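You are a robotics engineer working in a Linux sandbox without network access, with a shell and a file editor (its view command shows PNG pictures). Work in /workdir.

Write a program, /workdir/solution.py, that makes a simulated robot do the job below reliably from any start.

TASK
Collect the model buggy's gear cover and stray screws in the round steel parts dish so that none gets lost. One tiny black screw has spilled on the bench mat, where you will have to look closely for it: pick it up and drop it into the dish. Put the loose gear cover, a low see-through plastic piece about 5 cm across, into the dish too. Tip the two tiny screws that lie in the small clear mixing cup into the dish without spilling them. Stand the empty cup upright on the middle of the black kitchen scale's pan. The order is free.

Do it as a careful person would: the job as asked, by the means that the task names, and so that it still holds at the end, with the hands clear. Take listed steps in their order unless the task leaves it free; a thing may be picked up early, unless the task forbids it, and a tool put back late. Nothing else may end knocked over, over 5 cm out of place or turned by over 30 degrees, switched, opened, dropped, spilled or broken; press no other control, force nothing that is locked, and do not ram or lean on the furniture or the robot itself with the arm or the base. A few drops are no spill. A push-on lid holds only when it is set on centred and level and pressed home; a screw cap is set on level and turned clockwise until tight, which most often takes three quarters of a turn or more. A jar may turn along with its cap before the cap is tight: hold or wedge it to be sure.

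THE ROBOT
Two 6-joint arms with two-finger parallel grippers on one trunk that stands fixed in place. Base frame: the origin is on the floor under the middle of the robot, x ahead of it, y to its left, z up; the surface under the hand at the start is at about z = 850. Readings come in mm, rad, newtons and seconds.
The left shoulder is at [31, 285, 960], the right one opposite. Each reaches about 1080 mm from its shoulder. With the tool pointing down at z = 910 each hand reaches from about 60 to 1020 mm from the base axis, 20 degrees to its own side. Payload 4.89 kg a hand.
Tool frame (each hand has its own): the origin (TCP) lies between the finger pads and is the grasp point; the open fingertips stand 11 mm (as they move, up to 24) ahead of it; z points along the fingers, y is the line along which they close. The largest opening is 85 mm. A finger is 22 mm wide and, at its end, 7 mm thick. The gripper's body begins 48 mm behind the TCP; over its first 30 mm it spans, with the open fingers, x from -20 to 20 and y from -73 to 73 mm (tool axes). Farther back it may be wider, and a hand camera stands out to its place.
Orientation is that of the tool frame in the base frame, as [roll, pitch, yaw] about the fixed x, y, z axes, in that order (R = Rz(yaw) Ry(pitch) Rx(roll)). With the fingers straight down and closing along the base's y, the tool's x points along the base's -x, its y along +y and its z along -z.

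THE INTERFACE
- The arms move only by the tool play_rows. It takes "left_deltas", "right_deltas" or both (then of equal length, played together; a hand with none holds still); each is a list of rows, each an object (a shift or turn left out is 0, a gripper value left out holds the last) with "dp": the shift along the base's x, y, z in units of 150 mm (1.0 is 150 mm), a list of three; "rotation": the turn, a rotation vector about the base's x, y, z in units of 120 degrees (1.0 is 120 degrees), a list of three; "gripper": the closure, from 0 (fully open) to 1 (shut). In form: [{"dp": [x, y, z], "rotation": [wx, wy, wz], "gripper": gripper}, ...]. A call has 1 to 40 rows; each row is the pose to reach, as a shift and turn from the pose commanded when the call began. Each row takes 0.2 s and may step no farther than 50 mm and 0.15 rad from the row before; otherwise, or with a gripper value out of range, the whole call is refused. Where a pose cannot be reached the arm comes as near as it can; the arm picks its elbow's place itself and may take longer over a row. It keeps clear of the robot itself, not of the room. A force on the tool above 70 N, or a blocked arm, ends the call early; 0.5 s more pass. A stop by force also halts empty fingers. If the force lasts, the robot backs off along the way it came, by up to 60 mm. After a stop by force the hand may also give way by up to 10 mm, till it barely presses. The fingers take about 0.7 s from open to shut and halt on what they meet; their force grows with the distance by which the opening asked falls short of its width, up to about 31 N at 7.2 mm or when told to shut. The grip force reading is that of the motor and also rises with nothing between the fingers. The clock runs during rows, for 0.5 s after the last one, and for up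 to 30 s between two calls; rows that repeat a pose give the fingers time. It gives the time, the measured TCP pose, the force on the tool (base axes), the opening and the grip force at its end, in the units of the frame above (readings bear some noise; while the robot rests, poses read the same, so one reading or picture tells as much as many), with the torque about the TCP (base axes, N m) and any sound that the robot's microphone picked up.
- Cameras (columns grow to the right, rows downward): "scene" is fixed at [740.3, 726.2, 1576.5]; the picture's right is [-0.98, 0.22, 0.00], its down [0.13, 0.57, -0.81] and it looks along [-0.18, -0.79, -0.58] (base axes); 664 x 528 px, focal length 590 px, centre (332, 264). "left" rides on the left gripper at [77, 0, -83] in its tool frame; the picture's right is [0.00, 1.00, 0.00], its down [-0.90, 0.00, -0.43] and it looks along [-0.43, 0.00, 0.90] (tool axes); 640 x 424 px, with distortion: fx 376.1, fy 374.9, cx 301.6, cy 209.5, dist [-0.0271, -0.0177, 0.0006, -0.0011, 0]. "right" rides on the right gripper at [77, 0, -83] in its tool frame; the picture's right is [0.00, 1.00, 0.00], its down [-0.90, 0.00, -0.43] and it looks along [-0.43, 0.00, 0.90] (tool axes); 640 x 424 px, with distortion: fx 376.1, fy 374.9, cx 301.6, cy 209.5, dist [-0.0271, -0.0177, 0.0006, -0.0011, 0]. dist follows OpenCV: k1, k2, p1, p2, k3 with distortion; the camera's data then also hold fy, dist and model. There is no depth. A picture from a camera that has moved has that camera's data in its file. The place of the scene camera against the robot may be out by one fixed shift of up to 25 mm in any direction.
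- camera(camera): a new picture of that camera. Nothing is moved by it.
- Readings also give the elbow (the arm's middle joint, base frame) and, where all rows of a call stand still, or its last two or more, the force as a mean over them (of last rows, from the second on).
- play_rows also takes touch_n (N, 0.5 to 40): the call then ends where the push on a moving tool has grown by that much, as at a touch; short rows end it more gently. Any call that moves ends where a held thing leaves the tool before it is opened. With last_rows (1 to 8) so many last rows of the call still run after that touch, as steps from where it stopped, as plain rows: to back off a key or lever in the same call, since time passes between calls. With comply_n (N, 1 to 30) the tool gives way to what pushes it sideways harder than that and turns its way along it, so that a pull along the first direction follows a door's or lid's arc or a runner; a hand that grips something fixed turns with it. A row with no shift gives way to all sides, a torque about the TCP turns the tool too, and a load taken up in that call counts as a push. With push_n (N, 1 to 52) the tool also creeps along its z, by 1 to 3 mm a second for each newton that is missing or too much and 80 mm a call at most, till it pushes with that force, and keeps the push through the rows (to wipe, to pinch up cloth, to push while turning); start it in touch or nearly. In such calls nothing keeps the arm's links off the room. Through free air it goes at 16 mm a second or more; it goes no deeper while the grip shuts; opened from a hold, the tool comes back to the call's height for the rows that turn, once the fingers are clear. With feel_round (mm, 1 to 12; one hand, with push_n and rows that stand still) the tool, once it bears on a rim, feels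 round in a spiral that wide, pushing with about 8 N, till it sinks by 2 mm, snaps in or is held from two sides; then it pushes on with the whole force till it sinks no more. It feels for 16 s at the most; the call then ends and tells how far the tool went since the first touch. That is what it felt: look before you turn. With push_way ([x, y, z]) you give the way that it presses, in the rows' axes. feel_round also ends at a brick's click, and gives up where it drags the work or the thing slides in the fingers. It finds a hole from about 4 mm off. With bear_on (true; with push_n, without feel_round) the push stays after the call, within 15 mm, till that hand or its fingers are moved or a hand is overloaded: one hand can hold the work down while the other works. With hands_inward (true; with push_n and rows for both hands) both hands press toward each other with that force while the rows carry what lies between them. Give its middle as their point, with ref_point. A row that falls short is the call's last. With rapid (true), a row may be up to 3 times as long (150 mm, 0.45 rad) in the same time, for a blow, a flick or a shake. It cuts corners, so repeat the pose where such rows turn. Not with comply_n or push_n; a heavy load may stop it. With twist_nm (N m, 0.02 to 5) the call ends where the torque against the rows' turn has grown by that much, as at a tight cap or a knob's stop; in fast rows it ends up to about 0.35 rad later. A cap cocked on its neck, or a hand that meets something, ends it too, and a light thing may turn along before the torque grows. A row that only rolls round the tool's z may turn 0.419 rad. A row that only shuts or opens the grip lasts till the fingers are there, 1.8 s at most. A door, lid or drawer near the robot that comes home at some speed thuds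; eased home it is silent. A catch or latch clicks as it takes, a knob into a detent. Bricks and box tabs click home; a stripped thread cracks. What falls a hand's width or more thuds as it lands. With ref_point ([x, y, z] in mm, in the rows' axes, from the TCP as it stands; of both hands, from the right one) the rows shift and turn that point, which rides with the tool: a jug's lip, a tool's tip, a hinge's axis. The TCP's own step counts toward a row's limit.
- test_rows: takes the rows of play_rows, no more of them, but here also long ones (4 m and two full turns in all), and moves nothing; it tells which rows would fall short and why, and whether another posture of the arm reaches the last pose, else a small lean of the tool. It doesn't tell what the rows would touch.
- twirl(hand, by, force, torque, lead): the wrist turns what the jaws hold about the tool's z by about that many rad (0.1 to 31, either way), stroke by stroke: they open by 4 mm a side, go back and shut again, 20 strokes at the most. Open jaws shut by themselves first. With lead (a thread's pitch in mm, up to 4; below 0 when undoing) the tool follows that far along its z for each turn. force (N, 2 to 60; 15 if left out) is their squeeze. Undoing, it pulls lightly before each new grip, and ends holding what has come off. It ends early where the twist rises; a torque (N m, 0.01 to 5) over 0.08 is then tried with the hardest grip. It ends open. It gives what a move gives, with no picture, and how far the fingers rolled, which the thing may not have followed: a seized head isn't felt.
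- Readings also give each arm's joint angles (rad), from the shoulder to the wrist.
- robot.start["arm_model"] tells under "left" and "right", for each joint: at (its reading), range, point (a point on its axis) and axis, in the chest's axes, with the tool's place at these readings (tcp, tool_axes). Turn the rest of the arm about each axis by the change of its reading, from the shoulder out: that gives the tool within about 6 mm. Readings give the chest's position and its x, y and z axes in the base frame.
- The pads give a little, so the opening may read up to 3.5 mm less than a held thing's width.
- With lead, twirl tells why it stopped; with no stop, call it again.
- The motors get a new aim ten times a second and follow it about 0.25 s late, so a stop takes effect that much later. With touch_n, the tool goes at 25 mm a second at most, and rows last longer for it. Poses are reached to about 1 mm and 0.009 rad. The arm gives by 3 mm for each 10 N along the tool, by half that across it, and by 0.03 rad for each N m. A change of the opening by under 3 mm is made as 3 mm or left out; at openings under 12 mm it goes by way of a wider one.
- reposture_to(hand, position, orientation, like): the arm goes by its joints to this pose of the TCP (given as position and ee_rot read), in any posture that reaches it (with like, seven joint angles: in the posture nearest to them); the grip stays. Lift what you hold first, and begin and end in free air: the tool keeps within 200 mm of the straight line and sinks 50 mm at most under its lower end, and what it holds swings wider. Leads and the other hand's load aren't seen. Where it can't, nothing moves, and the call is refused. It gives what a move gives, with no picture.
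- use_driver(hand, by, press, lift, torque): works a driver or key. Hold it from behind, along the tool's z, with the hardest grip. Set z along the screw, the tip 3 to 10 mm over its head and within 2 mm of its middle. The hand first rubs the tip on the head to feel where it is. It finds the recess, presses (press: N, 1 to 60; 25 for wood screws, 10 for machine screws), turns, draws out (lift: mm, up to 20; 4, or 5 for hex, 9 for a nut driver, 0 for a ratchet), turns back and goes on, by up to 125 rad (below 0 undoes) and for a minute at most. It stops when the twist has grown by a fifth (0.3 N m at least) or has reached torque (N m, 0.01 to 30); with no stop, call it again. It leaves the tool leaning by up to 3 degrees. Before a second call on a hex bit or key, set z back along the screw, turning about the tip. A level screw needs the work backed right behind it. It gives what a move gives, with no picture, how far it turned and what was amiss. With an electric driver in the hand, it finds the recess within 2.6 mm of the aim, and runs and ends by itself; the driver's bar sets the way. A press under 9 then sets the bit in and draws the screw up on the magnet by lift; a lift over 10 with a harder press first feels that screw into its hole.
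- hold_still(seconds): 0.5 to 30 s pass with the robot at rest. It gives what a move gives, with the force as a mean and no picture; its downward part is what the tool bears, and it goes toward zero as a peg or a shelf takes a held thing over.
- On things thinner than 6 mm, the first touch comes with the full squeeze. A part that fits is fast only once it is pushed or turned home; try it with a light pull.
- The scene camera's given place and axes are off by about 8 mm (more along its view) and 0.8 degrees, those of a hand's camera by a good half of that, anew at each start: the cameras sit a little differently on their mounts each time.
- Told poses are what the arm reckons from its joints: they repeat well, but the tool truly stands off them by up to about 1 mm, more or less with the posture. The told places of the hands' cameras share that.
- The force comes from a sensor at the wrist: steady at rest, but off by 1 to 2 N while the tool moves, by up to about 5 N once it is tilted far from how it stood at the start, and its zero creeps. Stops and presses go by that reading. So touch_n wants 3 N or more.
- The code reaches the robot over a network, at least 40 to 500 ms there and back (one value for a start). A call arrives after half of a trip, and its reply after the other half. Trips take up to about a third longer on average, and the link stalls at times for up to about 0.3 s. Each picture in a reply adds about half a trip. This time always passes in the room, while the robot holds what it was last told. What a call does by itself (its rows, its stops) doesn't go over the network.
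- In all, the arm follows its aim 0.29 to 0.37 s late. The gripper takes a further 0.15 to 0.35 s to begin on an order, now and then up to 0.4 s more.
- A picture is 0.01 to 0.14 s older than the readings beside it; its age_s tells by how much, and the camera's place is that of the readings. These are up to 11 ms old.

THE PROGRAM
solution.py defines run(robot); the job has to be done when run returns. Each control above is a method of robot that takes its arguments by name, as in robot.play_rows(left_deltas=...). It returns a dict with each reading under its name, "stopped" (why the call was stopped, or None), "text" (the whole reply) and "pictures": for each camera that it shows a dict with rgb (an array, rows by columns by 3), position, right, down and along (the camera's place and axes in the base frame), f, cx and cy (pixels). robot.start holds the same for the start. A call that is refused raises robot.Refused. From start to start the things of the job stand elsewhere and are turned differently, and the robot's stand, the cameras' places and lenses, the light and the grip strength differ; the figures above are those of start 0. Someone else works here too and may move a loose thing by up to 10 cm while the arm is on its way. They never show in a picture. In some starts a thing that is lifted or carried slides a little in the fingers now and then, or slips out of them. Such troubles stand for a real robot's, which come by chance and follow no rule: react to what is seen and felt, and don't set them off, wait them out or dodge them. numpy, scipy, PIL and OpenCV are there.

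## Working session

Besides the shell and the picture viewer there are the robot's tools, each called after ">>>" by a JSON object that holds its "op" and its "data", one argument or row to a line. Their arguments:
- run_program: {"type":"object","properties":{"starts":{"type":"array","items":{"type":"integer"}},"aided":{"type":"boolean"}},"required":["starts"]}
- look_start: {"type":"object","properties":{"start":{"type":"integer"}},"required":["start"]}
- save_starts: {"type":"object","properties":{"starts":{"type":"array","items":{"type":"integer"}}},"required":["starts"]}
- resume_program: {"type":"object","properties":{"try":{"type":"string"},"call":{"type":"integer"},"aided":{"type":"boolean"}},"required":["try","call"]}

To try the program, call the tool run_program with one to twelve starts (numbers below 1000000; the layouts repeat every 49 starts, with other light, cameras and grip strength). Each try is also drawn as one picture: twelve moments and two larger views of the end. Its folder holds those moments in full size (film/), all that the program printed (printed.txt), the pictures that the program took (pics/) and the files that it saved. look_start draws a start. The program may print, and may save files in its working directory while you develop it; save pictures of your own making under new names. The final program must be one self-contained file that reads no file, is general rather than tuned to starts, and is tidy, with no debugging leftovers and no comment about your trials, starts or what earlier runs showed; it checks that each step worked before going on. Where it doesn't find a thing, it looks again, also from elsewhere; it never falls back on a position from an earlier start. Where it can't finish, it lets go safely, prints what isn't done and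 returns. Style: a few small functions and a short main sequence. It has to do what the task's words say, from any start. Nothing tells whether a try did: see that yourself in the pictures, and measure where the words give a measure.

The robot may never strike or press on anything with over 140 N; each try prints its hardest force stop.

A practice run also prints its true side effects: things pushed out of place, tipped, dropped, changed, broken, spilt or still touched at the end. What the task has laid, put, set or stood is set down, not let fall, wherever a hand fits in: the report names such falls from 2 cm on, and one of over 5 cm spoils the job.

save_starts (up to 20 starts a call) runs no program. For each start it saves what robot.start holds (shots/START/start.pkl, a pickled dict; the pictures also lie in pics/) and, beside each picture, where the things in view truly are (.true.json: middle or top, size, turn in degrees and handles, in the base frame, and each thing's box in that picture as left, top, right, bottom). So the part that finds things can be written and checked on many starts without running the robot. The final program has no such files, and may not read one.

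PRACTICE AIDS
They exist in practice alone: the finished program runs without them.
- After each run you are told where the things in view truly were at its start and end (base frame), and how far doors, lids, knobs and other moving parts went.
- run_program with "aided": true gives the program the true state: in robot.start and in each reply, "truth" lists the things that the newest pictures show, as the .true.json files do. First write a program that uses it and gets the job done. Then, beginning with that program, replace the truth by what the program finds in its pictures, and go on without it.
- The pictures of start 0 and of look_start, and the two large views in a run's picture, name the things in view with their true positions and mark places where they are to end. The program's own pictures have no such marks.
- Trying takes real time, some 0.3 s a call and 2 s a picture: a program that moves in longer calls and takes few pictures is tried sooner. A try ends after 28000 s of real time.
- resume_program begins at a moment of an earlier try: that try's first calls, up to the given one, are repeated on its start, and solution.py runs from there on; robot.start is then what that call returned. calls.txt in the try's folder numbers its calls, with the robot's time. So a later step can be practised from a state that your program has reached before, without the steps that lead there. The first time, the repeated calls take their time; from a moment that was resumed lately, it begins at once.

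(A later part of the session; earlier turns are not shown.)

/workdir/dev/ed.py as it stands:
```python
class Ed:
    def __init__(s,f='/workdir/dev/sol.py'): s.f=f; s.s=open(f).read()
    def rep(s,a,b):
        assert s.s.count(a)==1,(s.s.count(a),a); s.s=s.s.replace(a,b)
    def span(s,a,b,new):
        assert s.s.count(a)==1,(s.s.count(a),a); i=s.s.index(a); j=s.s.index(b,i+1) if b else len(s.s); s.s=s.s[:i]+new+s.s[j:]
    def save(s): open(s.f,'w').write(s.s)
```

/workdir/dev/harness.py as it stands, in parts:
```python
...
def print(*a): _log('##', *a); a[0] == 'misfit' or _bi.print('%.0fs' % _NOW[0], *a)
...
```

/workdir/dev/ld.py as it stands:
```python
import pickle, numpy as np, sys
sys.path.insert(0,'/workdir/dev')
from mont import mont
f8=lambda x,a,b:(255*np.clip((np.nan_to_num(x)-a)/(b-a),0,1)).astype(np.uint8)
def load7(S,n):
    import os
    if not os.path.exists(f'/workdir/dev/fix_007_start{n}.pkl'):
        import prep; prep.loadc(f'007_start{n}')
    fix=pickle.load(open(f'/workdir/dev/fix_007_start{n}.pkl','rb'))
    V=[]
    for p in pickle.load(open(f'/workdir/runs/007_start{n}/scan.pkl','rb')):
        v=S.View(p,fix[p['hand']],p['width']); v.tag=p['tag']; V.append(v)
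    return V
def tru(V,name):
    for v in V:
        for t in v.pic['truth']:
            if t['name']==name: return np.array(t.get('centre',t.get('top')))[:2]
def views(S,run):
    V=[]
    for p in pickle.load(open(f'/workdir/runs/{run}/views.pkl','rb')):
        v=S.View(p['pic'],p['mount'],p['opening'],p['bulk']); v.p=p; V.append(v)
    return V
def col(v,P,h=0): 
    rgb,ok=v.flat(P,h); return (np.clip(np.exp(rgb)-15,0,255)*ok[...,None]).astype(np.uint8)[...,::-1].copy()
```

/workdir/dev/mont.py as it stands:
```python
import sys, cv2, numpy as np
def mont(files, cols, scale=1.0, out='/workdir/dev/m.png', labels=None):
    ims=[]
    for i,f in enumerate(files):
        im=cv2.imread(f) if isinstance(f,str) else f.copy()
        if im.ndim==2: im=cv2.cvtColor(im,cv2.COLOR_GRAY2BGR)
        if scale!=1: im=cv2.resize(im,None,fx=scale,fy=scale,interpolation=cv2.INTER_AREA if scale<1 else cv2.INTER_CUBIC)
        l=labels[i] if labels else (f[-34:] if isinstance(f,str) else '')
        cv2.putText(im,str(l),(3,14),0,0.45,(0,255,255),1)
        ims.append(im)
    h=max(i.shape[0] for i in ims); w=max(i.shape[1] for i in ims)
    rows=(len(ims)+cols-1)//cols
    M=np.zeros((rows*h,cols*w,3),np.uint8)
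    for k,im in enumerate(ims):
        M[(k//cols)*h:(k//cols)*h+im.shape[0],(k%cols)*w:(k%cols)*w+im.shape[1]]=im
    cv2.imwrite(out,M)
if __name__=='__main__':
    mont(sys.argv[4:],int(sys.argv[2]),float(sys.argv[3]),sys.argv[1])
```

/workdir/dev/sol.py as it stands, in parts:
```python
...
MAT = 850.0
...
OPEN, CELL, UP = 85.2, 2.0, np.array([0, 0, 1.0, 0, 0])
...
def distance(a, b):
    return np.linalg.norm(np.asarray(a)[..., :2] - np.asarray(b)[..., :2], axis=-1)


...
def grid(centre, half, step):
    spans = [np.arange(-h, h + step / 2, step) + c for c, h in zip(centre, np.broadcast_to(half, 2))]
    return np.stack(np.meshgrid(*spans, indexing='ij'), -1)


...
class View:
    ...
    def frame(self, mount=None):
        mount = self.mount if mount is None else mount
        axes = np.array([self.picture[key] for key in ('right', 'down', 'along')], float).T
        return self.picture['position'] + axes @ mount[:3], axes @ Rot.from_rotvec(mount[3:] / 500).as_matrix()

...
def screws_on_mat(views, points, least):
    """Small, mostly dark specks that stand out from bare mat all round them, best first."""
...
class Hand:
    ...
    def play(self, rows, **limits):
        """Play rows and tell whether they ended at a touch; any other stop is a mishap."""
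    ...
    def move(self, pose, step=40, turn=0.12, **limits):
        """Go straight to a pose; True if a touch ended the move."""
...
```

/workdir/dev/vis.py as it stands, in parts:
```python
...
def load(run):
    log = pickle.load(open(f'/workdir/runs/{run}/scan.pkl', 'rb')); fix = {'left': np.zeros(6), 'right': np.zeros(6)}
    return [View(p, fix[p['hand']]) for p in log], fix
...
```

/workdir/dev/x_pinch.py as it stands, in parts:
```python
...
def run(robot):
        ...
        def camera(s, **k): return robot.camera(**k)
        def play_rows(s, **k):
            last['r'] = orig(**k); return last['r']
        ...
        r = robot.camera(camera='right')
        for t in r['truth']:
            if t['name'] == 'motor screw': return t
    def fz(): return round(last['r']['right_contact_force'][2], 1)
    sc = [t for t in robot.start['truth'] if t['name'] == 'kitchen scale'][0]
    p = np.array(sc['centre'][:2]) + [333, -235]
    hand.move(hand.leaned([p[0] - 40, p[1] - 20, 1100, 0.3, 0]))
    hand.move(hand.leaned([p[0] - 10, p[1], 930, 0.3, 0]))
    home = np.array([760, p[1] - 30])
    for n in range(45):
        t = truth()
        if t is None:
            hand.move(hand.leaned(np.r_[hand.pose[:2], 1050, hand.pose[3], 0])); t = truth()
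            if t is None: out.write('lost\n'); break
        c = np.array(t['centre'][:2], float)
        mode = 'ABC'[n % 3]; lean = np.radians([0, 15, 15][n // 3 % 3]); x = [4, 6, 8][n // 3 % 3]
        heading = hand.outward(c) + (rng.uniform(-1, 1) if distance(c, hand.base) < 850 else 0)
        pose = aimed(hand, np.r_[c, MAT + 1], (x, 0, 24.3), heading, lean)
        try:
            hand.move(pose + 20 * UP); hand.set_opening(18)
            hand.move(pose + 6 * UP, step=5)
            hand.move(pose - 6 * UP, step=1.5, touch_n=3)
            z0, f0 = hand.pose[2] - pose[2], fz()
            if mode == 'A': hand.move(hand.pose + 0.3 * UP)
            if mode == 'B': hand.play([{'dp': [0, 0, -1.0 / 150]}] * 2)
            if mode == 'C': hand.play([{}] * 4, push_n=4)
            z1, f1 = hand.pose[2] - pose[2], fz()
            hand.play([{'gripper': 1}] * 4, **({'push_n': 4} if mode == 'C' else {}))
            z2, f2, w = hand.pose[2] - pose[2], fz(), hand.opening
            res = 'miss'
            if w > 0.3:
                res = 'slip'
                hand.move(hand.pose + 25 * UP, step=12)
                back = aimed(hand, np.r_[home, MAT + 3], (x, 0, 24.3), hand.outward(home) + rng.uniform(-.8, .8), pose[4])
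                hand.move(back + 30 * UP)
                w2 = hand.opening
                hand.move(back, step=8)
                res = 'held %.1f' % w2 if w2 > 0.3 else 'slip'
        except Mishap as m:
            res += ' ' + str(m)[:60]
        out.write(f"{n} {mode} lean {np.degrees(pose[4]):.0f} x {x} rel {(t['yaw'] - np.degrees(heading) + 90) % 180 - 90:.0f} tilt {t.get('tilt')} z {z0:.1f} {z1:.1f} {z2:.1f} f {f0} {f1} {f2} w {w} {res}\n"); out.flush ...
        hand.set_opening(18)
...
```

>>> {"op": "run_program", "data": {
  "starts": [59,5],
  "aided": true
}}

```text
start 59: the program crashed; ended at 2 s after 1 calls; force stops 0; side effects: none; picture: runs/011_start59/film.png
truly, at the start (base frame, mm): steel parts dish middle [562.0, -425.0, 871.0], turned 138.0 degrees; clear gear cover middle [945.0, -161.0, 858.0], turned 163.0 degrees; mixing cup middle [499.0, -44.0, 878.0], turned 44.0 degrees; kitchen scale pan top [558.0, 190.0, 868.0], turned -90.0 degrees; battery pack middle [710.0, -310.0, 858.0], turned -102.0 degrees; pliers middle [688.0, 608.0, 858.0], turned -84.0 degrees
truly, at the end (base frame, mm): steel parts dish middle [562.0, -425.0, 871.0], turned 138.0 degrees; clear gear cover middle [945.0, -161.0, 858.0], turned 163.0 degrees; mixing cup middle [499.0, -44.0, 878.0], turned 44.0 degrees; kitchen scale pan top [558.0, 190.0, 868.0], turned -90.0 degrees; battery pack middle [710.0, -310.0, 858.0], turned -102.0 degrees
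Traceback (most recent call last):
  File "solution.py", line 790, in run
    sc = [t for t in robot.start['truth'] if t['name'] == 'kitchen scale'][0]
         ~~~~~~~~~~~~~~~~~~~~~~~~~~~~~~~~~~~~~~~~~~~~~~~~~~~~~~~~~~~~~~~~~^^^
IndexError: list index out of range

start 5: the program ran to its end; ended at 978 s after 536 calls; force stops 1, the hardest at 70 N; side effects: none; picture: runs/011_start5/film.png
truly, at the start (base frame, mm): steel parts dish middle [534.0, -238.0, 871.0], turned 118.0 degrees; clear gear cover middle [933.0, -147.0, 858.0], turned -60.0 degrees; mixing cup middle [627.0, 11.0, 878.0], turned 167.0 degrees; kitchen scale pan top [558.0, 190.0, 868.0], turned -90.0 degrees; kitchen scale tare button middle [454.0, 135.0, 869.0], slid to -0.0 (shut 0.0, open 2.0); kitchen scale middle [540.0, 190.0, 859.0], turned -90.0 degrees; battery pack middle [710.0, -310.0, 858.0], turned -102.0 degrees
truly, at the end (base frame, mm): motor screw middle [757.0, -68.0, 852.0], turned 29.0 degrees; steel parts dish middle [534.0, -238.0, 871.0], turned 118.0 degrees; clear gear cover middle [933.0, -147.0, 858.0], turned -60.0 degrees; mixing cup middle [627.0, 11.0, 878.0], turned 167.0 degrees; kitchen scale pan top [558.0, 190.0, 868.0], turned -90.0 degrees; cross wrench middle [820.0, -78.0, 855.0], turned -106.0 degrees; pinion gear middle [842.0, -6.0, 854.0], turned 110.0 degrees; motor shaft middle [790.0, -220.0, 887.0], turned to 0.0 degrees (shut 0.0, open 360.0); wheel nut middle [740.0, 91.0, 877.0], turned 0.0 degrees; brushed motor middle [790.0, -220.0, 866.0], turned -90.0 degrees; ribbed front wheel middle [740.0, 100.0, 877.0], turned 0.0 degrees; body clip middle [920.0, -60.0, 850.0], turned 165.0 degrees; antenna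 tube middle [857.0, 61.0, 852.0], turned -111.0 degrees; body clip middle [935.0, -54.0, 850.0], turned 169.0 degrees; motor shaft middle [805.0, -275.0, 887.0], turned to -0.0 degrees (shut 0.0, open 360.0); front suspension arm middle [738.0, 137.0, 875.0], turned to -0.1 degrees (shut -2.0, open 11.0)
truly, parts that move: kitchen scale tare button slides from 0 (shut) to 2 (open) mm: -0 at the start, -0 to -0 on the way, -0 at the end; run-in stand switch slides from 0 (shut) to 8 (open) mm: 0 at the start, 0 to 0 on the way, 0 at the end; rear suspension arm turns from -2 (shut) to 11 (open) degrees: -0 at the start, -0 to -0 on the way, -0 at the end; front suspension arm turns from -2 (shut) to 11 (open) degrees: -0.1 at the start, -0.1 to -0.1 on the way, -0.1 at the end; drag link slides from -6 (shut) to 6 (open) mm: -0 at the start, -0 to -0 on the way, -0 at the end; battery strap turns from 0 (shut) to 115 (open) degrees: -0 at the start, -0 to -0 on the way, -0 at the end; servo horn turns from -30 (shut) to 30 (open) degrees: -0 at the start, -0 to -0 on the way, -0 at the end; front axle turns from 0 (shut) to 360 (open) degrees: -0 at the start, -0 to -0 on the way, -0 at the end
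```

```bash
cd /workdir; sort -k2,2 -k4,4n -k6,6n -s runs/011_start5/log.txt
```

```text
0 A lean 0 x 4 rel 12 tilt 74 z -1.4 -1.4 -1.4 f 1.1 0.1 -0.1 w 4.8 held 4.4
9 A lean 0 x 4 rel -87 tilt 74 z -1.5 -1.4 -1.5 f 0.3 -0.3 -0.4 w 4.8 held 4.8
18 A lean 0 x 4 rel -37 tilt 180 z -1.6 -1.6 -1.4 f 0.3 0.2 0.0 w 4.4 held 4.4
27 A lean 0 x 4 rel 48 tilt 74 z -1.8 -1.8 -1.6 f -0.5 -0.6 0.0 w 4.8 held 4.8
36 A lean 0 x 4 rel -36 tilt 74 z -1.7 -1.7 2.3 f 0.2 -0.2 5.6 w 0.0 miss
3 A lean 15 x 6 rel -80 tilt 74 z -0.3 -0.3 1.7 f 0.6 0.3 3.5 w 0.0 miss
12 A lean 15 x 6 rel 17 tilt 180 z -0.3 -0.2 -0.2 f 0.3 0.1 0.0 w 2.3 held 2.3
21 A lean 15 x 6 rel -50 tilt 74 z -0.1 -0.1 2.5 f 0.3 0.0 2.8 w 0.0 miss
30 A lean 15 x 6 rel -5 tilt 74 z -0.0 -0.0 2.2 f -0.3 -0.2 3.7 w 0.0 miss
39 A lean 15 x 6 rel -56 tilt 74 z -0.2 -0.2 1.7 f 0.4 -0.5 3.6 w 0.0 miss
6 A lean 15 x 8 rel 79 tilt 74 z -0.5 -0.5 -0.5 f 0.7 0.1 -0.3 w 4.4 held 4.4
15 A lean 15 x 8 rel -8 tilt 180 z -0.5 -0.5 -0.1 f 0.6 -0.5 0.6 w 2.3 held 2.3
24 A lean 15 x 8 rel 28 tilt 74 z -0.7 -0.7 1.1 f -0.4 -0.3 3.1 w 0.8 slip stopped in row 4 (right hand): the held thing left the tool;
33 A lean 15 x 8 rel -14 tilt 74 z -0.6 -0.6 2.0 f 0.2 -0.4 4.3 w 0.0 miss
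42 A lean 15 x 8 rel 64 tilt 74 z -0.7 -0.7 1.8 f -0.2 -0.7 3.0 w 0.0 miss
1 B lean 0 x 4 rel 28 tilt 74 z -1.5 -1.5 -1.3 f 0.5 2.7 2.7 w 5.2 held 5.2
10 B lean 0 x 4 rel -42 tilt 74 z -1.6 -1.6 -1.6 f 0.5 2.2 2.3 w 5.6 slip stopped in row 2 (right hand): the force on the tool passed 
19 B lean 0 x 4 rel 29 tilt 74 z -1.4 -1.5 -1.7 f 0.4 2.4 2.1 w 4.4 held 4.4
28 B lean 0 x 4 rel 89 tilt 74 z -1.5 -1.5 -1.6 f -0.4 1.9 1.8 w 4.8 held 4.8
37 B lean 0 x 4 rel 28 tilt 74 z -1.5 -1.5 -1.3 f -0.2 1.8 2.2 w 4.4 held 4.4
4 B lean 15 x 6 rel 55 tilt 74 z -0.1 -0.2 1.9 f 0.4 2.6 6.0 w 0.0 miss
13 B lean 15 x 6 rel 13 tilt 180 z -0.3 -0.3 -0.3 f 0.4 2.4 2.2 w 2.3 held 2.3
22 B lean 15 x 6 rel 2 tilt 74 z -0.3 -0.3 0.5 f -0.2 2.4 3.2 w 4.0 held 4.0
31 B lean 15 x 6 rel 9 tilt 74 z -0.3 -0.3 0.3 f -0.4 2.0 3.4 w 1.2 held 1.2
40 B lean 15 x 6 rel 83 tilt 74 z -0.1 -0.1 1.7 f -0.5 1.6 5.4 w 0.0 miss
7 B lean 15 x 8 rel -62 tilt 74 z -0.6 -0.6 1.7 f 0.3 2.5 6.8 w 0.0 miss
16 B lean 15 x 8 rel 12 tilt 180 z -0.9 -0.9 -1.1 f 0.0 2.0 2.1 w 2.3 held 2.3
25 B lean 15 x 8 rel -17 tilt 74 z -0.6 -0.7 1.5 f 0.3 1.8 6.2 w 0.0 miss
34 B lean 15 x 8 rel 55 tilt 74 z -0.9 -0.9 1.5 f 0.4 2.0 7.5 w 0.0 miss
43 B lean 15 x 8 rel -49 tilt 74 z -0.8 -0.8 1.4 f 0.5 2.3 6.5 w 0.0 miss
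2 C lean 0 x 4 rel -71 tilt 74 z -1.4 -1.4 -1.6 f 0.8 3.9 4.7 w 4.4 held 4.4
11 C lean 0 x 4 rel 32 tilt 180 z -1.7 -1.8 -0.6 f -0.3 4.0 4.0 w 2.3 held 2.3
20 C lean 0 x 4 rel -19 tilt 74 z -1.9 -1.9 -2.0 f 0.4 4.0 5.5 w 4.8 held 4.4
29 C lean 0 x 4 rel 57 tilt 74 z -1.6 -1.6 -1.3 f 0.2 5.0 5.1 w 4.8 held 4.8
38 C lean 0 x 4 rel 41 tilt 74 z -1.7 -1.7 -1.8 f -0.4 4.8 5.5 w 4.4 held 4.4
5 C lean 15 x 6 rel -78 tilt 74 z -0.1 -0.2 1.9 f 0.5 4.0 4.6 w 0.0 miss
14 C lean 15 x 6 rel 51 tilt 180 z -0.1 -0.1 -0.3 f 0.3 3.8 4.8 w 2.3 held 2.3
23 C lean 15 x 6 rel 83 tilt 74 z -0.5 -0.5 -0.4 f 0.1 3.2 3.0 w 4.4 held 4.4
32 C lean 15 x 6 rel 59 tilt 74 z -0.3 -0.3 1.6 f 0.2 3.7 3.5 w 0.0 miss
41 C lean 15 x 6 rel 10 tilt 74 z -0.3 -0.4 1.6 f -0.4 3.5 5.1 w 0.0 miss
8 C lean 15 x 8 rel -44 tilt 74 z -0.8 -0.8 1.5 f 0.0 3.7 3.9 w 0.0 miss
17 C lean 15 x 8 rel 29 tilt 180 z -0.8 -0.8 -0.6 f 0.0 3.5 3.9 w 2.3 held 2.3
26 C lean 15 x 8 rel 12 tilt 74 z 1.8 1.5 1.9 f 0.8 2.9 4.6 w 0.0 miss
35 C lean 15 x 8 rel 56 tilt 74 z 3.7 3.4 2.1 f 0.2 3.3 3.7 w 0.0 miss
44 C lean 15 x 8 rel 36 tilt 74 z -0.7 -0.7 2.1 f 0.7 3.8 5.1 w 0.0 miss
```

```bash
cd /workdir; awk '/camera/{n++} n>=10 && n<=12' runs/011_start5/calls.txt; ls runs/011_start5/pics | head -30; cat runs/011_start5/printed.txt
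```

```text
108 201.3 s camera
109 203.4 s play_rows
110 205.5 s play_rows
111 207.1 s play_rows
112 209.5 s play_rows
113 210.7 s play_rows
114 213.0 s play_rows
115 214.7 s play_rows
116 217.2 s play_rows
117 219.0 s play_rows
118 221.5 s play_rows
119 222.8 s play_rows
120 224.8 s play_rows
121 225.1 s camera
122 227.8 s play_rows
123 229.9 s play_rows
124 231.6 s play_rows
125 234.0 s play_rows
126 235.2 s play_rows
127 237.5 s play_rows
128 238.6 s play_rows
129 240.8 s play_rows
130 242.1 s play_rows
131 244.3 s play_rows
132 244.6 s camera
133 246.4 s play_rows
134 248.7 s play_rows
135 250.3 s play_rows
136 252.7 s play_rows
137 254.3 s play_rows
138 256.6 s play_rows
139 258.3 s play_rows
140 260.3 s play_rows
141 262.2 s play_rows
142 264.3 s play_rows
143 265.5 s play_rows
144 267.8 s play_rows
000_left.json
000_left.png
000_right.json
000_right.png
000_scene.json
000_scene.png
005_right.json
005_right.png
022_right.json
022_right.png
040_right.json
040_right.png
057_right.json
057_right.png
070_right.json
070_right.png
084_right.json
084_right.png
096_right.json
096_right.png
112_right.json
112_right.png
125_right.json
125_right.png
136_right.json
136_right.png
151_right.json
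151_right.png
164_right.json
164_right.png
```

```bash
cd /workdir; cat > solution.py <<'E'
import numpy as np
def run(robot):
    def show(r): print(r['stopped'], r['right_position'], r['right_contact_force'], r['right_moment'], r['right_grip_width'], r['right_grip_force'])
    show(robot.start)
    for i in range(5):
        show(robot.play_rows(right_deltas=[{'dp':[0,0,1/150]},{'dp':[0,0,2/150]},{'dp':[0,0,2/150]}]))
    r=robot.camera(camera='right'); print([t for t in r['truth'] if 'screw' in t['name']])
E
```

```text
(no output)
```

>>> {"op": "resume_program", "data": {
  "try": "011_start5",
  "call": 127,
  "aided": true
}}

```text
start 5: the program ran to its end; ended at 245 s after 6 calls; force stops 0; side effects: motor screw is still touched; picture: runs/012_start5/film.png
truly, at the start (base frame, mm): steel parts dish middle [534.0, -238.0, 871.0], turned 118.0 degrees; clear gear cover middle [933.0, -147.0, 858.0], turned -60.0 degrees; mixing cup middle [627.0, 11.0, 878.0], turned 167.0 degrees; kitchen scale pan top [558.0, 190.0, 868.0], turned -90.0 degrees; kitchen scale tare button middle [454.0, 135.0, 869.0], slid to -0.0 (shut 0.0, open 2.0); kitchen scale middle [540.0, 190.0, 859.0], turned -90.0 degrees; battery pack middle [710.0, -310.0, 858.0], turned -102.0 degrees
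truly, at the end (base frame, mm): motor screw middle [760.0, -78.0, 861.0], turned 169.0 degrees; steel parts dish middle [534.0, -238.0, 871.0], turned 118.0 degrees; clear gear cover middle [933.0, -147.0, 858.0], turned -60.0 degrees; mixing cup middle [627.0, 11.0, 878.0], turned 167.0 degrees; kitchen scale pan top [558.0, 190.0, 868.0], turned -90.0 degrees; cross wrench middle [815.0, -79.0, 854.0], turned -104.0 degrees; pinion gear middle [842.0, -6.0, 854.0], turned 110.0 degrees; brushed motor middle [790.0, -220.0, 866.0], turned -90.0 degrees; antenna tube middle [857.0, 61.0, 852.0], turned -111.0 degrees; ribbed front wheel middle [740.0, 100.0, 877.0], turned 0.0 degrees; brushed motor middle [805.0, -275.0, 866.0], turned -90.0 degrees; run-in stand switch middle [891.0, -248.0, 880.0], slid to 0.0 (shut 0.0, open 8.0); front suspension arm middle [738.0, 137.0, 875.0], turned to -0.1 degrees (shut -2.0, open 11.0); spiked rear wheel middle [917.0, 105.0, 880.0], turned 0.0 degrees; battery pack middle [710.0, -310.0, 858.0], turned -102.0 degrees; servo horn middle [789.0, 165.0, 873.0], turned to -0.0 degrees (shut -30.0, open 30.0)
truly, parts that move: kitchen scale tare button slides from 0 (shut) to 2 (open) mm: -0 at the start, -0 to -0 on the way, -0 at the end; run-in stand switch slides from 0 (shut) to 8 (open) mm: 0 at the start, 0 to 0 on the way, 0 at the end; rear suspension arm turns from -2 (shut) to 11 (open) degrees: -0 at the start, -0 to -0 on the way, -0 at the end; front suspension arm turns from -2 (shut) to 11 (open) degrees: -0.1 at the start, -0.1 to -0.1 on the way, -0.1 at the end; drag link slides from -6 (shut) to 6 (open) mm: -0 at the start, -0 to -0 on the way, -0 at the end; battery strap turns from 0 (shut) to 115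 (open) degrees: -0 at the start, -0 to -0 on the way, -0 at the end; servo horn turns from -30 (shut) to 30 (open) degrees: -0 at the start, -0 to -0 on the way, -0 at the end; steering bellcrank turns from -25 (shut) to 25 (open) degrees: -0 at the start, -0 to -0 on the way, -0 at the end
None [763.8, -77.1, 873.7] [-0.2, -0.7, 2.3] [0.04, 0.02, 0.0] 5.6 37.9
None [763.7, -77.2, 874.4] [0.3, -0.5, -0.5] [0.08, 0.04, 0.0] 5.2 37.8
None [764.0, -77.4, 876.8] [0.0, 0.0, -0.4] [0.01, -0.01, 0.0] 5.2 37.9
None [763.9, -77.4, 878.9] [0.2, -0.6, -0.6] [0.09, 0.02, 0.0] 5.2 38.1
None [764.0, -77.3, 881.1] [-0.1, -0.2, -0.6] [0.04, -0.02, -0.01] 5.2 37.9
None [763.8, -77.3, 883.1] [-0.2, 0.0, -0.9] [-0.01, -0.02, -0.01] 5.2 38.2
[{'name': 'motor screw', 'centre': [760.0, -78.0, 861.0], 'size': [4.0, 4.0, 5.0], 'yaw': 169.0, 'tilt': 79, 'foot_top_z': [857.0, 864.0]}]
```

```bash
cd /workdir; cat > solution.py <<'E'
import numpy as np
def run(robot):
    def show(r): print(r['stopped'], r['right_position'], r['right_contact_force'], r['right_moment'], r['right_grip_width'], r['right_grip_force'])
    show(robot.start)
    show(robot.play_rows(right_deltas=[{'dp':[0,0,z/150]} for z in (8.33,16.67,25,25)]))
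E
```

```text
(no output)
```

>>> {"op": "resume_program", "data": {
  "try": "011_start5",
  "call": 127
}}

```text
start 5: the program ran to its end; ended at 239 s after 1 calls; force stops 1, the hardest at 70 N; side effects: motor screw is still touched; picture: runs/013_start5/film.png
truly, at the start (base frame, mm): steel parts dish middle [534.0, -238.0, 871.0], turned 118.0 degrees; clear gear cover middle [933.0, -147.0, 858.0], turned -60.0 degrees; mixing cup middle [627.0, 11.0, 878.0], turned 167.0 degrees; kitchen scale pan top [558.0, 190.0, 868.0], turned -90.0 degrees; kitchen scale tare button middle [454.0, 135.0, 869.0], slid to -0.0 (shut 0.0, open 2.0); kitchen scale middle [540.0, 190.0, 859.0], turned -90.0 degrees; battery pack middle [710.0, -310.0, 858.0], turned -102.0 degrees
truly, at the end (base frame, mm): steel parts dish middle [534.0, -238.0, 871.0], turned 118.0 degrees; clear gear cover middle [933.0, -147.0, 858.0], turned -60.0 degrees; mixing cup middle [627.0, 11.0, 878.0], turned 167.0 degrees; kitchen scale pan top [558.0, 190.0, 868.0], turned -90.0 degrees; cross wrench middle [815.0, -79.0, 854.0], turned -104.0 degrees; brushed motor middle [790.0, -220.0, 866.0], turned -90.0 degrees; antenna tube middle [857.0, 61.0, 852.0], turned -111.0 degrees; brushed motor middle [805.0, -275.0, 866.0], turned -90.0 degrees; run-in stand switch middle [891.0, -248.0, 880.0], slid to 0.0 (shut 0.0, open 8.0); spiked rear wheel middle [917.0, 105.0, 880.0], turned 0.0 degrees; battery pack middle [710.0, -310.0, 858.0], turned -102.0 degrees; rear suspension arm middle [909.0, 133.0, 878.0], turned to -0.0 degrees (shut -2.0, open 11.0); run-in voltage dial middle [894.0, -299.0, 884.0], turned to 0.0 degrees (shut 0.0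, open 90.0); motor run-in stand middle [920.0, -295.0, 871.0], turned -90.0 degrees; model buggy middle [845.0, 179.0, 893.0], turned -88.0 degrees; battery pack middle [780.0, -350.0, 858.0], turned -82.0 degrees
truly, parts that move: kitchen scale tare button slides from 0 (shut) to 2 (open) mm: -0 at the start, -0 to -0 on the way, -0 at the end; run-in stand switch slides from 0 (shut) to 8 (open) mm: 0 at the start, 0 to 0 on the way, 0 at the end; rear suspension arm turns from -2 (shut) to 11 (open) degrees: -0 at the start, -0 to -0 on the way, -0 at the end; run-in voltage dial turns from 0 (shut) to 90 (open) degrees: 0 at the start, 0 to 0 on the way, 0 at the end
None [763.8, -77.1, 873.7] [-0.2, -0.7, 2.3] [0.04, 0.02, 0.0] 5.6 37.9
stopped in row 2 (right hand): the force on the tool passed its limit at 70 N (the readings are from after the stop); the commanded pose is now the measured one [764.1, -75.5, 877.4] [-0.8, 0.0, 3.0] [-0.01, -0.04, -0.01] 0.0 32.9
```

```bash
cd /workdir/dev; python3 - <<'E'
from ed import Ed
e=Ed('x_pinch.py')
e.rep("""    sc = [t for t in robot.start['truth'] if t['name'] == 'kitchen scale'][0]
    p = np.array(sc['centre'][:2]) + [333, -235]
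""","""    sc = [t for t in robot.start['truth'] if t['name'] == 'kitchen scale pan'][0]
    p = np.array(sc['top'][:2]) + [315, -235]
""")
e.rep("range(45)","range(48)")
e.rep("mode = 'ABC'[n % 3]; lean = np.radians([0, 15, 15][n // 3 % 3]); x = [4, 6, 8][n // 3 % 3]","mode = 'BD'[n % 2]; lean = np.radians(14); x = [9, 10, 11, 12][n // 2 % 4]")
e.rep("(rng.uniform(-1, 1) if distance(c, hand.base) < 850 else 0)","(rng.uniform(-.6, .6) if distance(c, hand.base) < 850 else 0)")
e.rep("            z1, f1","            if mode == 'D': hand.play([{'dp': [0, 0, -3.5 / 150]}] * 3)\n            z1, f1")
e.rep("                hand.move(hand.pose + 25 * UP, step=12)\n","                hand.move(hand.pose + 6 * UP, step=1.5); hand.move(hand.pose + 19 * UP, step=12)\n")
e.rep("home = np.array([760, p[1] - 30])","home = np.array([730, p[1] - 30])")
e.rep("np.r_[home, MAT + 3]","np.r_[home, MAT + 2]")
e.save()
E
cat sol.py x_pinch.py > ../solution.py; python3 - <<'E'
import json,glob
for d in sorted(glob.glob('/workdir/shots/*'),key=lambda s:int(s.split('/')[-1])):
    T={}
    for f in glob.glob(d+'/pics/*.true.json'):
        j=json.load(open(f))
        for t in (j if isinstance(j,list) else j.get('things',[])): T[t['name']]=t
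    print(d.split('/')[-1],{k:(T[k].get('centre') or T[k].get('top'))[:2] for k in ('kitchen scale pan','steel parts dish','mixing cup','clear gear cover') if k in T}.values())
E
```

```text
0 dict_values([[508.0, 190.0], [593.0, -108.0], [410.0, 52.0], [957.0, -35.0]])
1 dict_values([[458.0, 290.0], [441.0, -257.0], [501.0, -21.0], [949.0, -1.0]])
2 dict_values([[508.0, 240.0], [461.0, -41.0], [555.0, 84.0], [984.0, 34.0]])
3 dict_values([[608.0, 240.0], [570.0, -195.0], [692.0, 32.0], [785.0, 60.0]])
4 dict_values([[558.0, 190.0], [543.0, -310.0], [550.0, 5.0], [892.0, -145.0]])
5 dict_values([[558.0, 190.0], [534.0, -238.0], [627.0, 11.0], [933.0, -147.0]])
6 dict_values([[558.0, 140.0], [534.0, -260.0], [490.0, -33.0], [752.0, -207.0]])
7 dict_values([[558.0, 190.0], [525.0, -194.0], [569.0, 6.0], [956.0, -9.0]])
8 dict_values([[608.0, 190.0], [646.0, -195.0], [691.0, 35.0], [1002.0, 22.0]])
9 dict_values([[508.0, 190.0], [434.0, -242.0], [463.0, 39.0], [982.0, 200.0]])
10 dict_values([[558.0, 190.0], [562.0, -425.0], [499.0, -44.0], [945.0, -161.0]])
11 dict_values([[558.0, 240.0], [497.0, -229.0], [534.0, -47.0], [816.0, 110.0]])
12 dict_values([[558.0, 240.0], [646.0, -71.0], [427.0, 3.0], [701.0, 95.0]])
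13 dict_values([[558.0, 140.0], [528.0, -293.0], [515.0, -153.0], [693.0, -1.0]])
14 dict_values([[508.0, 190.0], [484.0, -207.0], [415.0, -19.0], [968.0, -110.0]])
15 dict_values([[458.0, 290.0], [427.0, -169.0], [468.0, 145.0], [951.0, -62.0]])
16 dict_values([[508.0, 240.0], [459.0, -340.0], [398.0, 38.0], [904.0, -115.0]])
17 dict_values([[558.0, 240.0], [565.0, -93.0], [555.0, 74.0], [980.0, 49.0]])
18 dict_values([[558.0, 190.0], [474.0, -311.0], [449.0, -63.0], [989.0, -96.0]])
19 dict_values([[508.0, 240.0], [454.0, -168.0], [460.0, 86.0], [699.0, 64.0]])
```

>>> {"op": "run_program", "data": {
  "starts": [5],
  "aided": true
}}

```text
start 5: the program ran to its end; ended at 1123 s after 626 calls; force stops 2, the hardest at 70 N; side effects: none; picture: runs/014_start5/film.png
truly, at the start (base frame, mm): steel parts dish middle [534.0, -238.0, 871.0], turned 118.0 degrees; clear gear cover middle [933.0, -147.0, 858.0], turned -60.0 degrees; mixing cup middle [627.0, 11.0, 878.0], turned 167.0 degrees; kitchen scale pan top [558.0, 190.0, 868.0], turned -90.0 degrees; kitchen scale tare button middle [454.0, 135.0, 869.0], slid to -0.0 (shut 0.0, open 2.0); kitchen scale middle [540.0, 190.0, 859.0], turned -90.0 degrees; battery pack middle [710.0, -310.0, 858.0], turned -102.0 degrees
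truly, at the end (base frame, mm): motor screw middle [725.0, -79.0, 852.0], turned 133.0 degrees; steel parts dish middle [534.0, -238.0, 871.0], turned 118.0 degrees; clear gear cover middle [933.0, -147.0, 858.0], turned -60.0 degrees; mixing cup middle [627.0, 11.0, 878.0], turned 167.0 degrees; cover screw middle [632.0, 10.0, 856.0], turned 167.0 degrees; cover screw middle [620.0, 12.0, 856.0], turned 167.0 degrees; kitchen scale pan top [558.0, 190.0, 868.0], turned -90.0 degrees; cross wrench middle [815.0, -79.0, 854.0], turned -104.0 degrees; motor shaft middle [790.0, -220.0, 887.0], turned to 0.0 degrees (shut 0.0, open 360.0); pinion gear middle [842.0, -6.0, 854.0], turned 110.0 degrees; wheel nut middle [740.0, 91.0, 877.0], turned 0.0 degrees; brushed motor middle [790.0, -220.0, 866.0], turned -90.0 degrees; ribbed front wheel middle [740.0, 100.0, 877.0], turned 0.0 degrees; antenna tube middle [857.0, 61.0, 852.0], turned -111.0 degrees; body clip middle [920.0, -60.0, 850.0], turned 165.0 degrees; tie rod middle [755.0, 132.0, 877.0], slid to -0.0 (shut -7.0, open 7.0)
truly, parts that move: kitchen scale tare button slides from 0 (shut) to 2 (open) mm: -0 at the start, -0 to -0 on the way, -0 at the end; run-in stand switch slides from 0 (shut) to 8 (open) mm: 0 at the start, 0 to 0 on the way, 0 at the end; rear suspension arm turns from -2 (shut) to 11 (open) degrees: -0 at the start, -0 to -0 on the way, -0 at the end; front suspension arm turns from -2 (shut) to 11 (open) degrees: -0.1 at the start, -0.1 to -0.1 on the way, -0.1 at the end; drag link slides from -6 (shut) to 6 (open) mm: -0 at the start, -0 to -0 on the way, -0 at the end; battery strap turns from 0 (shut) to 115 (open) degrees: -0 at the start, -0 to -0 on the way, -0 at the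 end; servo horn turns from -30 (shut) to 30 (open) degrees: -0 at the start, -0 to -0 on the way, -0 at the end; front axle turns from 0 (shut) to 360 (open) degrees: -0 at the start, -0 to -0 on the way, -0 at the end
```

```bash
cd /workdir; sort -k6,6n -k2,2 -s runs/014_start5/log.txt | cut -c1-110
```

```text
0 B lean 14 x 9 rel 12 tilt 74 z -1.2 -1.2 -1.3 f 0.7 2.1 2.6 w 4.8 held 4.8
8 B lean 14 x 9 rel 71 tilt 74 z -1.1 -1.1 -1.1 f -0.3 2.1 2.4 w 4.4 held 4.4
16 B lean 14 x 9 rel -74 tilt 74 z -1.2 -1.2 -1.3 f 0.1 2.0 2.5 w 4.8 held 4.8
24 B lean 14 x 9 rel -57 tilt 74 z -1.1 -1.2 1.6 f 0.7 2.5 6.9 w 0.0 miss
32 B lean 14 x 9 rel -4 tilt 180 z -0.9 -0.9 -1.1 f -0.5 1.9 1.3 w 2.9 held 2.3
40 B lean 14 x 9 rel -61 tilt 74 z -1.2 -1.2 0.2 f -0.3 1.6 5.0 w 1.6 held 1.6
1 D lean 14 x 9 rel -17 tilt 74 z -1.2 -1.3 -1.3 f 1.0 6.3 8.6 w 4.8 held 4.8
9 D lean 14 x 9 rel -70 tilt 74 z -1.0 -1.0 -1.0 f 0.0 5.5 7.7 w 4.8 held 4.4
17 D lean 14 x 9 rel -57 tilt 74 z -1.1 -1.2 -1.3 f 0.4 7.3 2.5 w 4.8 held 4.8 stopped in row 1 (right hand): 
25 D lean 14 x 9 rel -72 tilt 74 z -1.1 -1.2 -1.1 f 0.8 5.9 7.1 w 5.2 held 5.2
33 D lean 14 x 9 rel -7 tilt 180 z -1.0 -1.1 -0.9 f 0.4 4.9 8.4 w 2.3 held 2.3
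41 D lean 14 x 9 rel -87 tilt 74 z -1.0 -1.0 -1.1 f -0.7 4.6 5.1 w 5.2 held 4.8
2 B lean 14 x 10 rel -79 tilt 74 z -1.4 -1.4 -1.1 f 1.4 3.0 3.3 w 5.2 held 4.8
10 B lean 14 x 10 rel -55 tilt 74 z -1.4 -1.4 -1.4 f 0.1 2.2 1.9 w 6.0 held 6.0
18 B lean 14 x 10 rel -52 tilt 74 z -1.2 -1.3 -1.3 f -0.1 2.6 2.4 w 4.8 held 4.8
26 B lean 14 x 10 rel 43 tilt 74 z -1.2 -1.2 -1.5 f -0.2 2.1 2.6 w 0.0 miss
34 B lean 14 x 10 rel -36 tilt 180 z -1.2 -1.2 -1.6 f -0.4 1.6 2.4 w 3.6 held 4.4
42 B lean 14 x 10 rel -89 tilt 74 z -1.4 -1.5 -1.1 f 0.0 1.8 2.7 w 5.2 held 5.2
3 D lean 14 x 10 rel 80 tilt 74 z -1.3 -1.4 -1.4 f 0.9 5.9 8.7 w 5.2 held 5.2
11 D lean 14 x 10 rel -43 tilt 74 z -1.3 -1.4 -1.4 f 0.7 5.9 7.4 w 5.6 slip stopped in row 3 (right hand): the
19 D lean 14 x 10 rel 48 tilt 74 z -1.3 -1.4 -1.4 f 0.2 5.2 7.9 w 5.6 slip stopped in row 5 (right hand): the 
27 D lean 14 x 10 rel 88 tilt 74 z -1.2 -1.4 -1.5 f -0.1 5.0 5.0 w 5.2 held 5.2
35 D lean 14 x 10 rel -44 tilt 180 z -1.3 -1.4 -1.6 f 0.2 5.8 2.4 w 3.6 held 4.4 stopped in row 2 (right hand)
43 D lean 14 x 10 rel 79 tilt 74 z -1.4 -1.5 -1.5 f -0.2 5.2 7.7 w 5.2 held 5.2
4 B lean 14 x 11 rel -55 tilt 74 z -1.5 -1.5 -0.0 f 0.8 2.8 6.6 w 2.3 slip stopped in row 5 (right hand): the 
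12 B lean 14 x 11 rel -24 tilt 74 z -1.5 -1.6 -1.5 f 1.1 3.0 3.0 w 5.2 held 5.2
20 B lean 14 x 11 rel -88 tilt 74 z -1.7 -1.7 -2.0 f 0.2 2.4 2.3 w 0.0 miss
28 B lean 14 x 11 rel -65 tilt 74 z -1.6 -1.7 -1.9 f 0.2 1.7 1.8 w 0.0 miss
36 B lean 14 x 11 rel -42 tilt 74 z -1.5 -1.6 0.2 f -0.6 1.4 5.3 w 0.0 miss
44 B lean 14 x 11 rel -21 tilt 74 z -1.4 -1.4 -1.7 f -0.1 2.0 2.0 w 0.0 miss
5 D lean 14 x 11 rel -80 tilt 74 z -1.5 -1.6 -1.6 f 0.4 5.5 7.5 w 5.2 held 5.2
13 D lean 14 x 11 rel 23 tilt 74 z -1.3 -1.4 -1.7 f 0.8 7.2 6.4 w 0.0 miss
21 D lean 14 x 11 rel 85 tilt 74 z -1.6 -1.7 -1.4 f 0.1 5.4 7.4 w 4.8 held 4.8
29 D lean 14 x 11 rel 61 tilt 180 z -1.6 -1.7 -1.2 f -0.6 4.8 7.5 w 2.3 held 2.3
37 D lean 14 x 11 rel -67 tilt 74 z -1.6 -1.7 -1.8 f -0.1 4.8 7.1 w 2.3 held 2.3
45 D lean 14 x 11 rel -7 tilt 74 z -1.7 -1.7 -2.0 f 0.3 5.0 6.1 w 0.0 miss
6 B lean 14 x 12 rel 29 tilt 74 z -1.7 -1.7 -2.0 f 0.7 2.2 1.9 w 0.0 miss
14 B lean 14 x 12 rel 32 tilt 74 z -1.8 -1.9 -2.1 f 0.2 2.2 1.3 w 0.0 miss
22 B lean 14 x 12 rel 8 tilt 74 z -1.7 -1.8 -1.6 f 0.3 2.8 2.6 w 4.4 held 4.4
30 B lean 14 x 12 rel 62 tilt 180 z -1.7 -1.8 -2.0 f -0.1 1.9 1.1 w 0.0 miss
38 B lean 14 x 12 rel 35 tilt 74 z -1.8 -1.8 -1.9 f -0.6 1.4 1.2 w 2.3 held 2.3
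46 B lean 14 x 12 rel -72 tilt 74 z -1.9 -1.9 -2.1 f -0.2 1.9 1.2 w 2.3 held 2.3
7 D lean 14 x 12 rel 60 tilt 74 z -2.0 -2.1 -2.4 f 0.3 5.8 5.9 w 0.0 miss
15 D lean 14 x 12 rel -84 tilt 74 z -1.8 -1.9 -2.2 f 0.1 5.8 7.8 w 0.0 miss
23 D lean 14 x 12 rel -14 tilt 74 z -1.7 -1.8 -2.0 f 0.4 5.4 7.0 w 4.4 held 4.4
31 D lean 14 x 12 rel 51 tilt 180 z -1.8 -1.9 -1.9 f 0.2 4.8 6.9 w 4.0 held 4.0
39 D lean 14 x 12 rel -23 tilt 74 z -1.8 -1.9 -2.2 f 0.2 5.1 6.6 w 0.0 miss
47 D lean 14 x 12 rel -24 tilt 74 z -2.0 -2.1 -2.4 f 0.2 6.9 6.6 w 0.0 miss
```

```bash
cd /workdir/dev; cat > t15.py <<'E'
import sol as S, numpy as np, cv2
from ld import *
np.set_printoptions(precision=1,suppress=True)
V=views(S,'010_start53')
ims=[];lab=[]
for i,v in enumerate(V[:80]):
    t=[t for t in v.p['truth'] or [] if t['name']=='motor screw']
    if i>=28 and t and S.distance(t[0]['centre'],v.frame()[0])<170:
        c=np.array(t[0]['centre'][:2]); P=S.grid(c,30,0.25)
        im=col(v,P); cv2.circle(im,(120,120),24,(0,255,0),1); ims.append(im); lab.append(f"{i} {t[0].get('tilt')} {t[0]['centre']} h{v.frame()[0][2]-850:.0f}")
        P=S.grid(c+[20,20],128,0.5); r=S.screws_on_mat([v],P,0.5); print(i,t[0],[k for k,x in enumerate(r) if S.distance(x,c)<6])
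mont(ims[:12],6,1,labels=lab)
E
python3 t15.py
```

```text
28 {'name': 'motor screw', 'centre': [919.0, 13.0, 852.0], 'size': [4.0, 4.0, 5.0], 'yaw': 38.0, 'tilt': 74, 'foot_top_z': [848.0, 856.0]} [0]
29 {'name': 'motor screw', 'centre': [919.0, 13.0, 852.0], 'size': [4.0, 4.0, 5.0], 'yaw': 38.0, 'tilt': 74, 'foot_top_z': [848.0, 856.0]} [0]
30 {'name': 'motor screw', 'centre': [919.0, 26.0, 853.0], 'size': [4.0, 4.0, 5.0], 'yaw': 92.0, 'tilt': 180, 'foot_top_z': [850.0, 855.0]} [2]
32 {'name': 'motor screw', 'centre': [919.0, 26.0, 853.0], 'size': [4.0, 4.0, 5.0], 'yaw': 92.0, 'tilt': 180, 'foot_top_z': [850.0, 855.0]} [0]
```

View /workdir/dev/m.png

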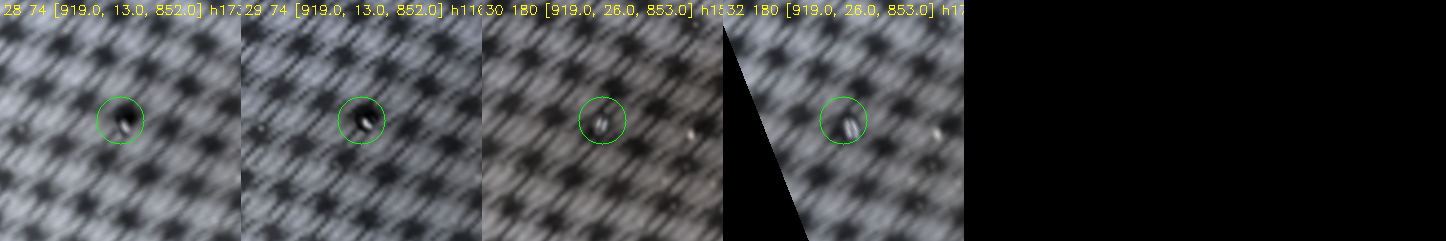

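```bash
cd /workdir/dev; cat > t16.py <<'E'
import sol as S, numpy as np, cv2
from ld import *
np.set_printoptions(precision=1,suppress=True)
V=views(S,'010_start53')
ims=[]
for i in (24,30):
    v=V[i]; P=S.grid((880,-10),95,0.25); im=col(v,P)
    for k,p in enumerate(S.screws_on_mat([v],S.grid((880,-10),128,0.5),1.4)):
        c=((p-P[0,0])/0.25)[::-1].astype(int); cv2.circle(im,tuple(c),30,(0,255,0),1); cv2.putText(im,str(k),tuple(c+25),0,0.6,(0,255,0),2)
    ims.append(im)
mont(ims,2,1)
E
python3 t16.py
```

```text
(no output)
```

View /workdir/dev/m.png

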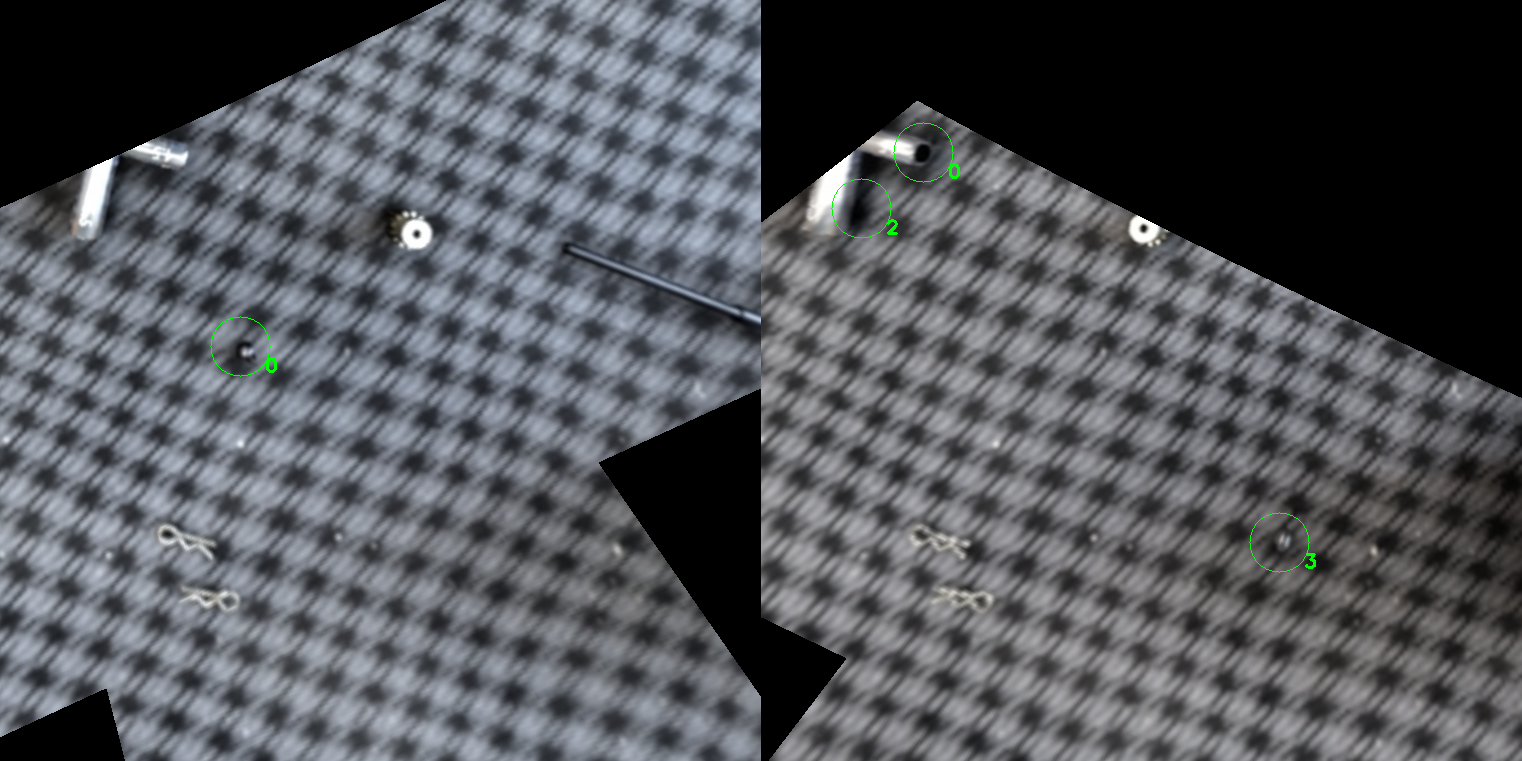

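```bash
cd /workdir; ls runs/014_start5 runs/014_start5/pics | head -14; cat runs/014_start5/pics/005_right.json | head -c 900; grep mount runs/009_start5/log.txt
```

```text
runs/014_start5:
calls.txt
film
film.png
log.txt
pics
printed.txt
solution.py

runs/014_start5/pics:
000_left.json
000_left.png
000_right.json
000_right.png
{"position": [789.4, -68.9, 1012.9], "right": [-0.2959, 0.9552, -0.0004], "down": [0.861, 0.2668, 0.4332], "along": [0.4138, 0.1279, -0.9013], "f": 376.1, "cx": 301.6, "cy": 209.5, "fy": 374.9, "dist": [-0.0271, -0.0177, 0.0006, -0.0011, 0], "model": "radial", "age_s": 0.037}  35.0 p12 mount [ 5.  -0.5 -8.6 -0.4 -0.6 -0. ]
  68.8 p24 mount [ 1.3  0.6  2.2 -1.8  2.6 -3.2]
```

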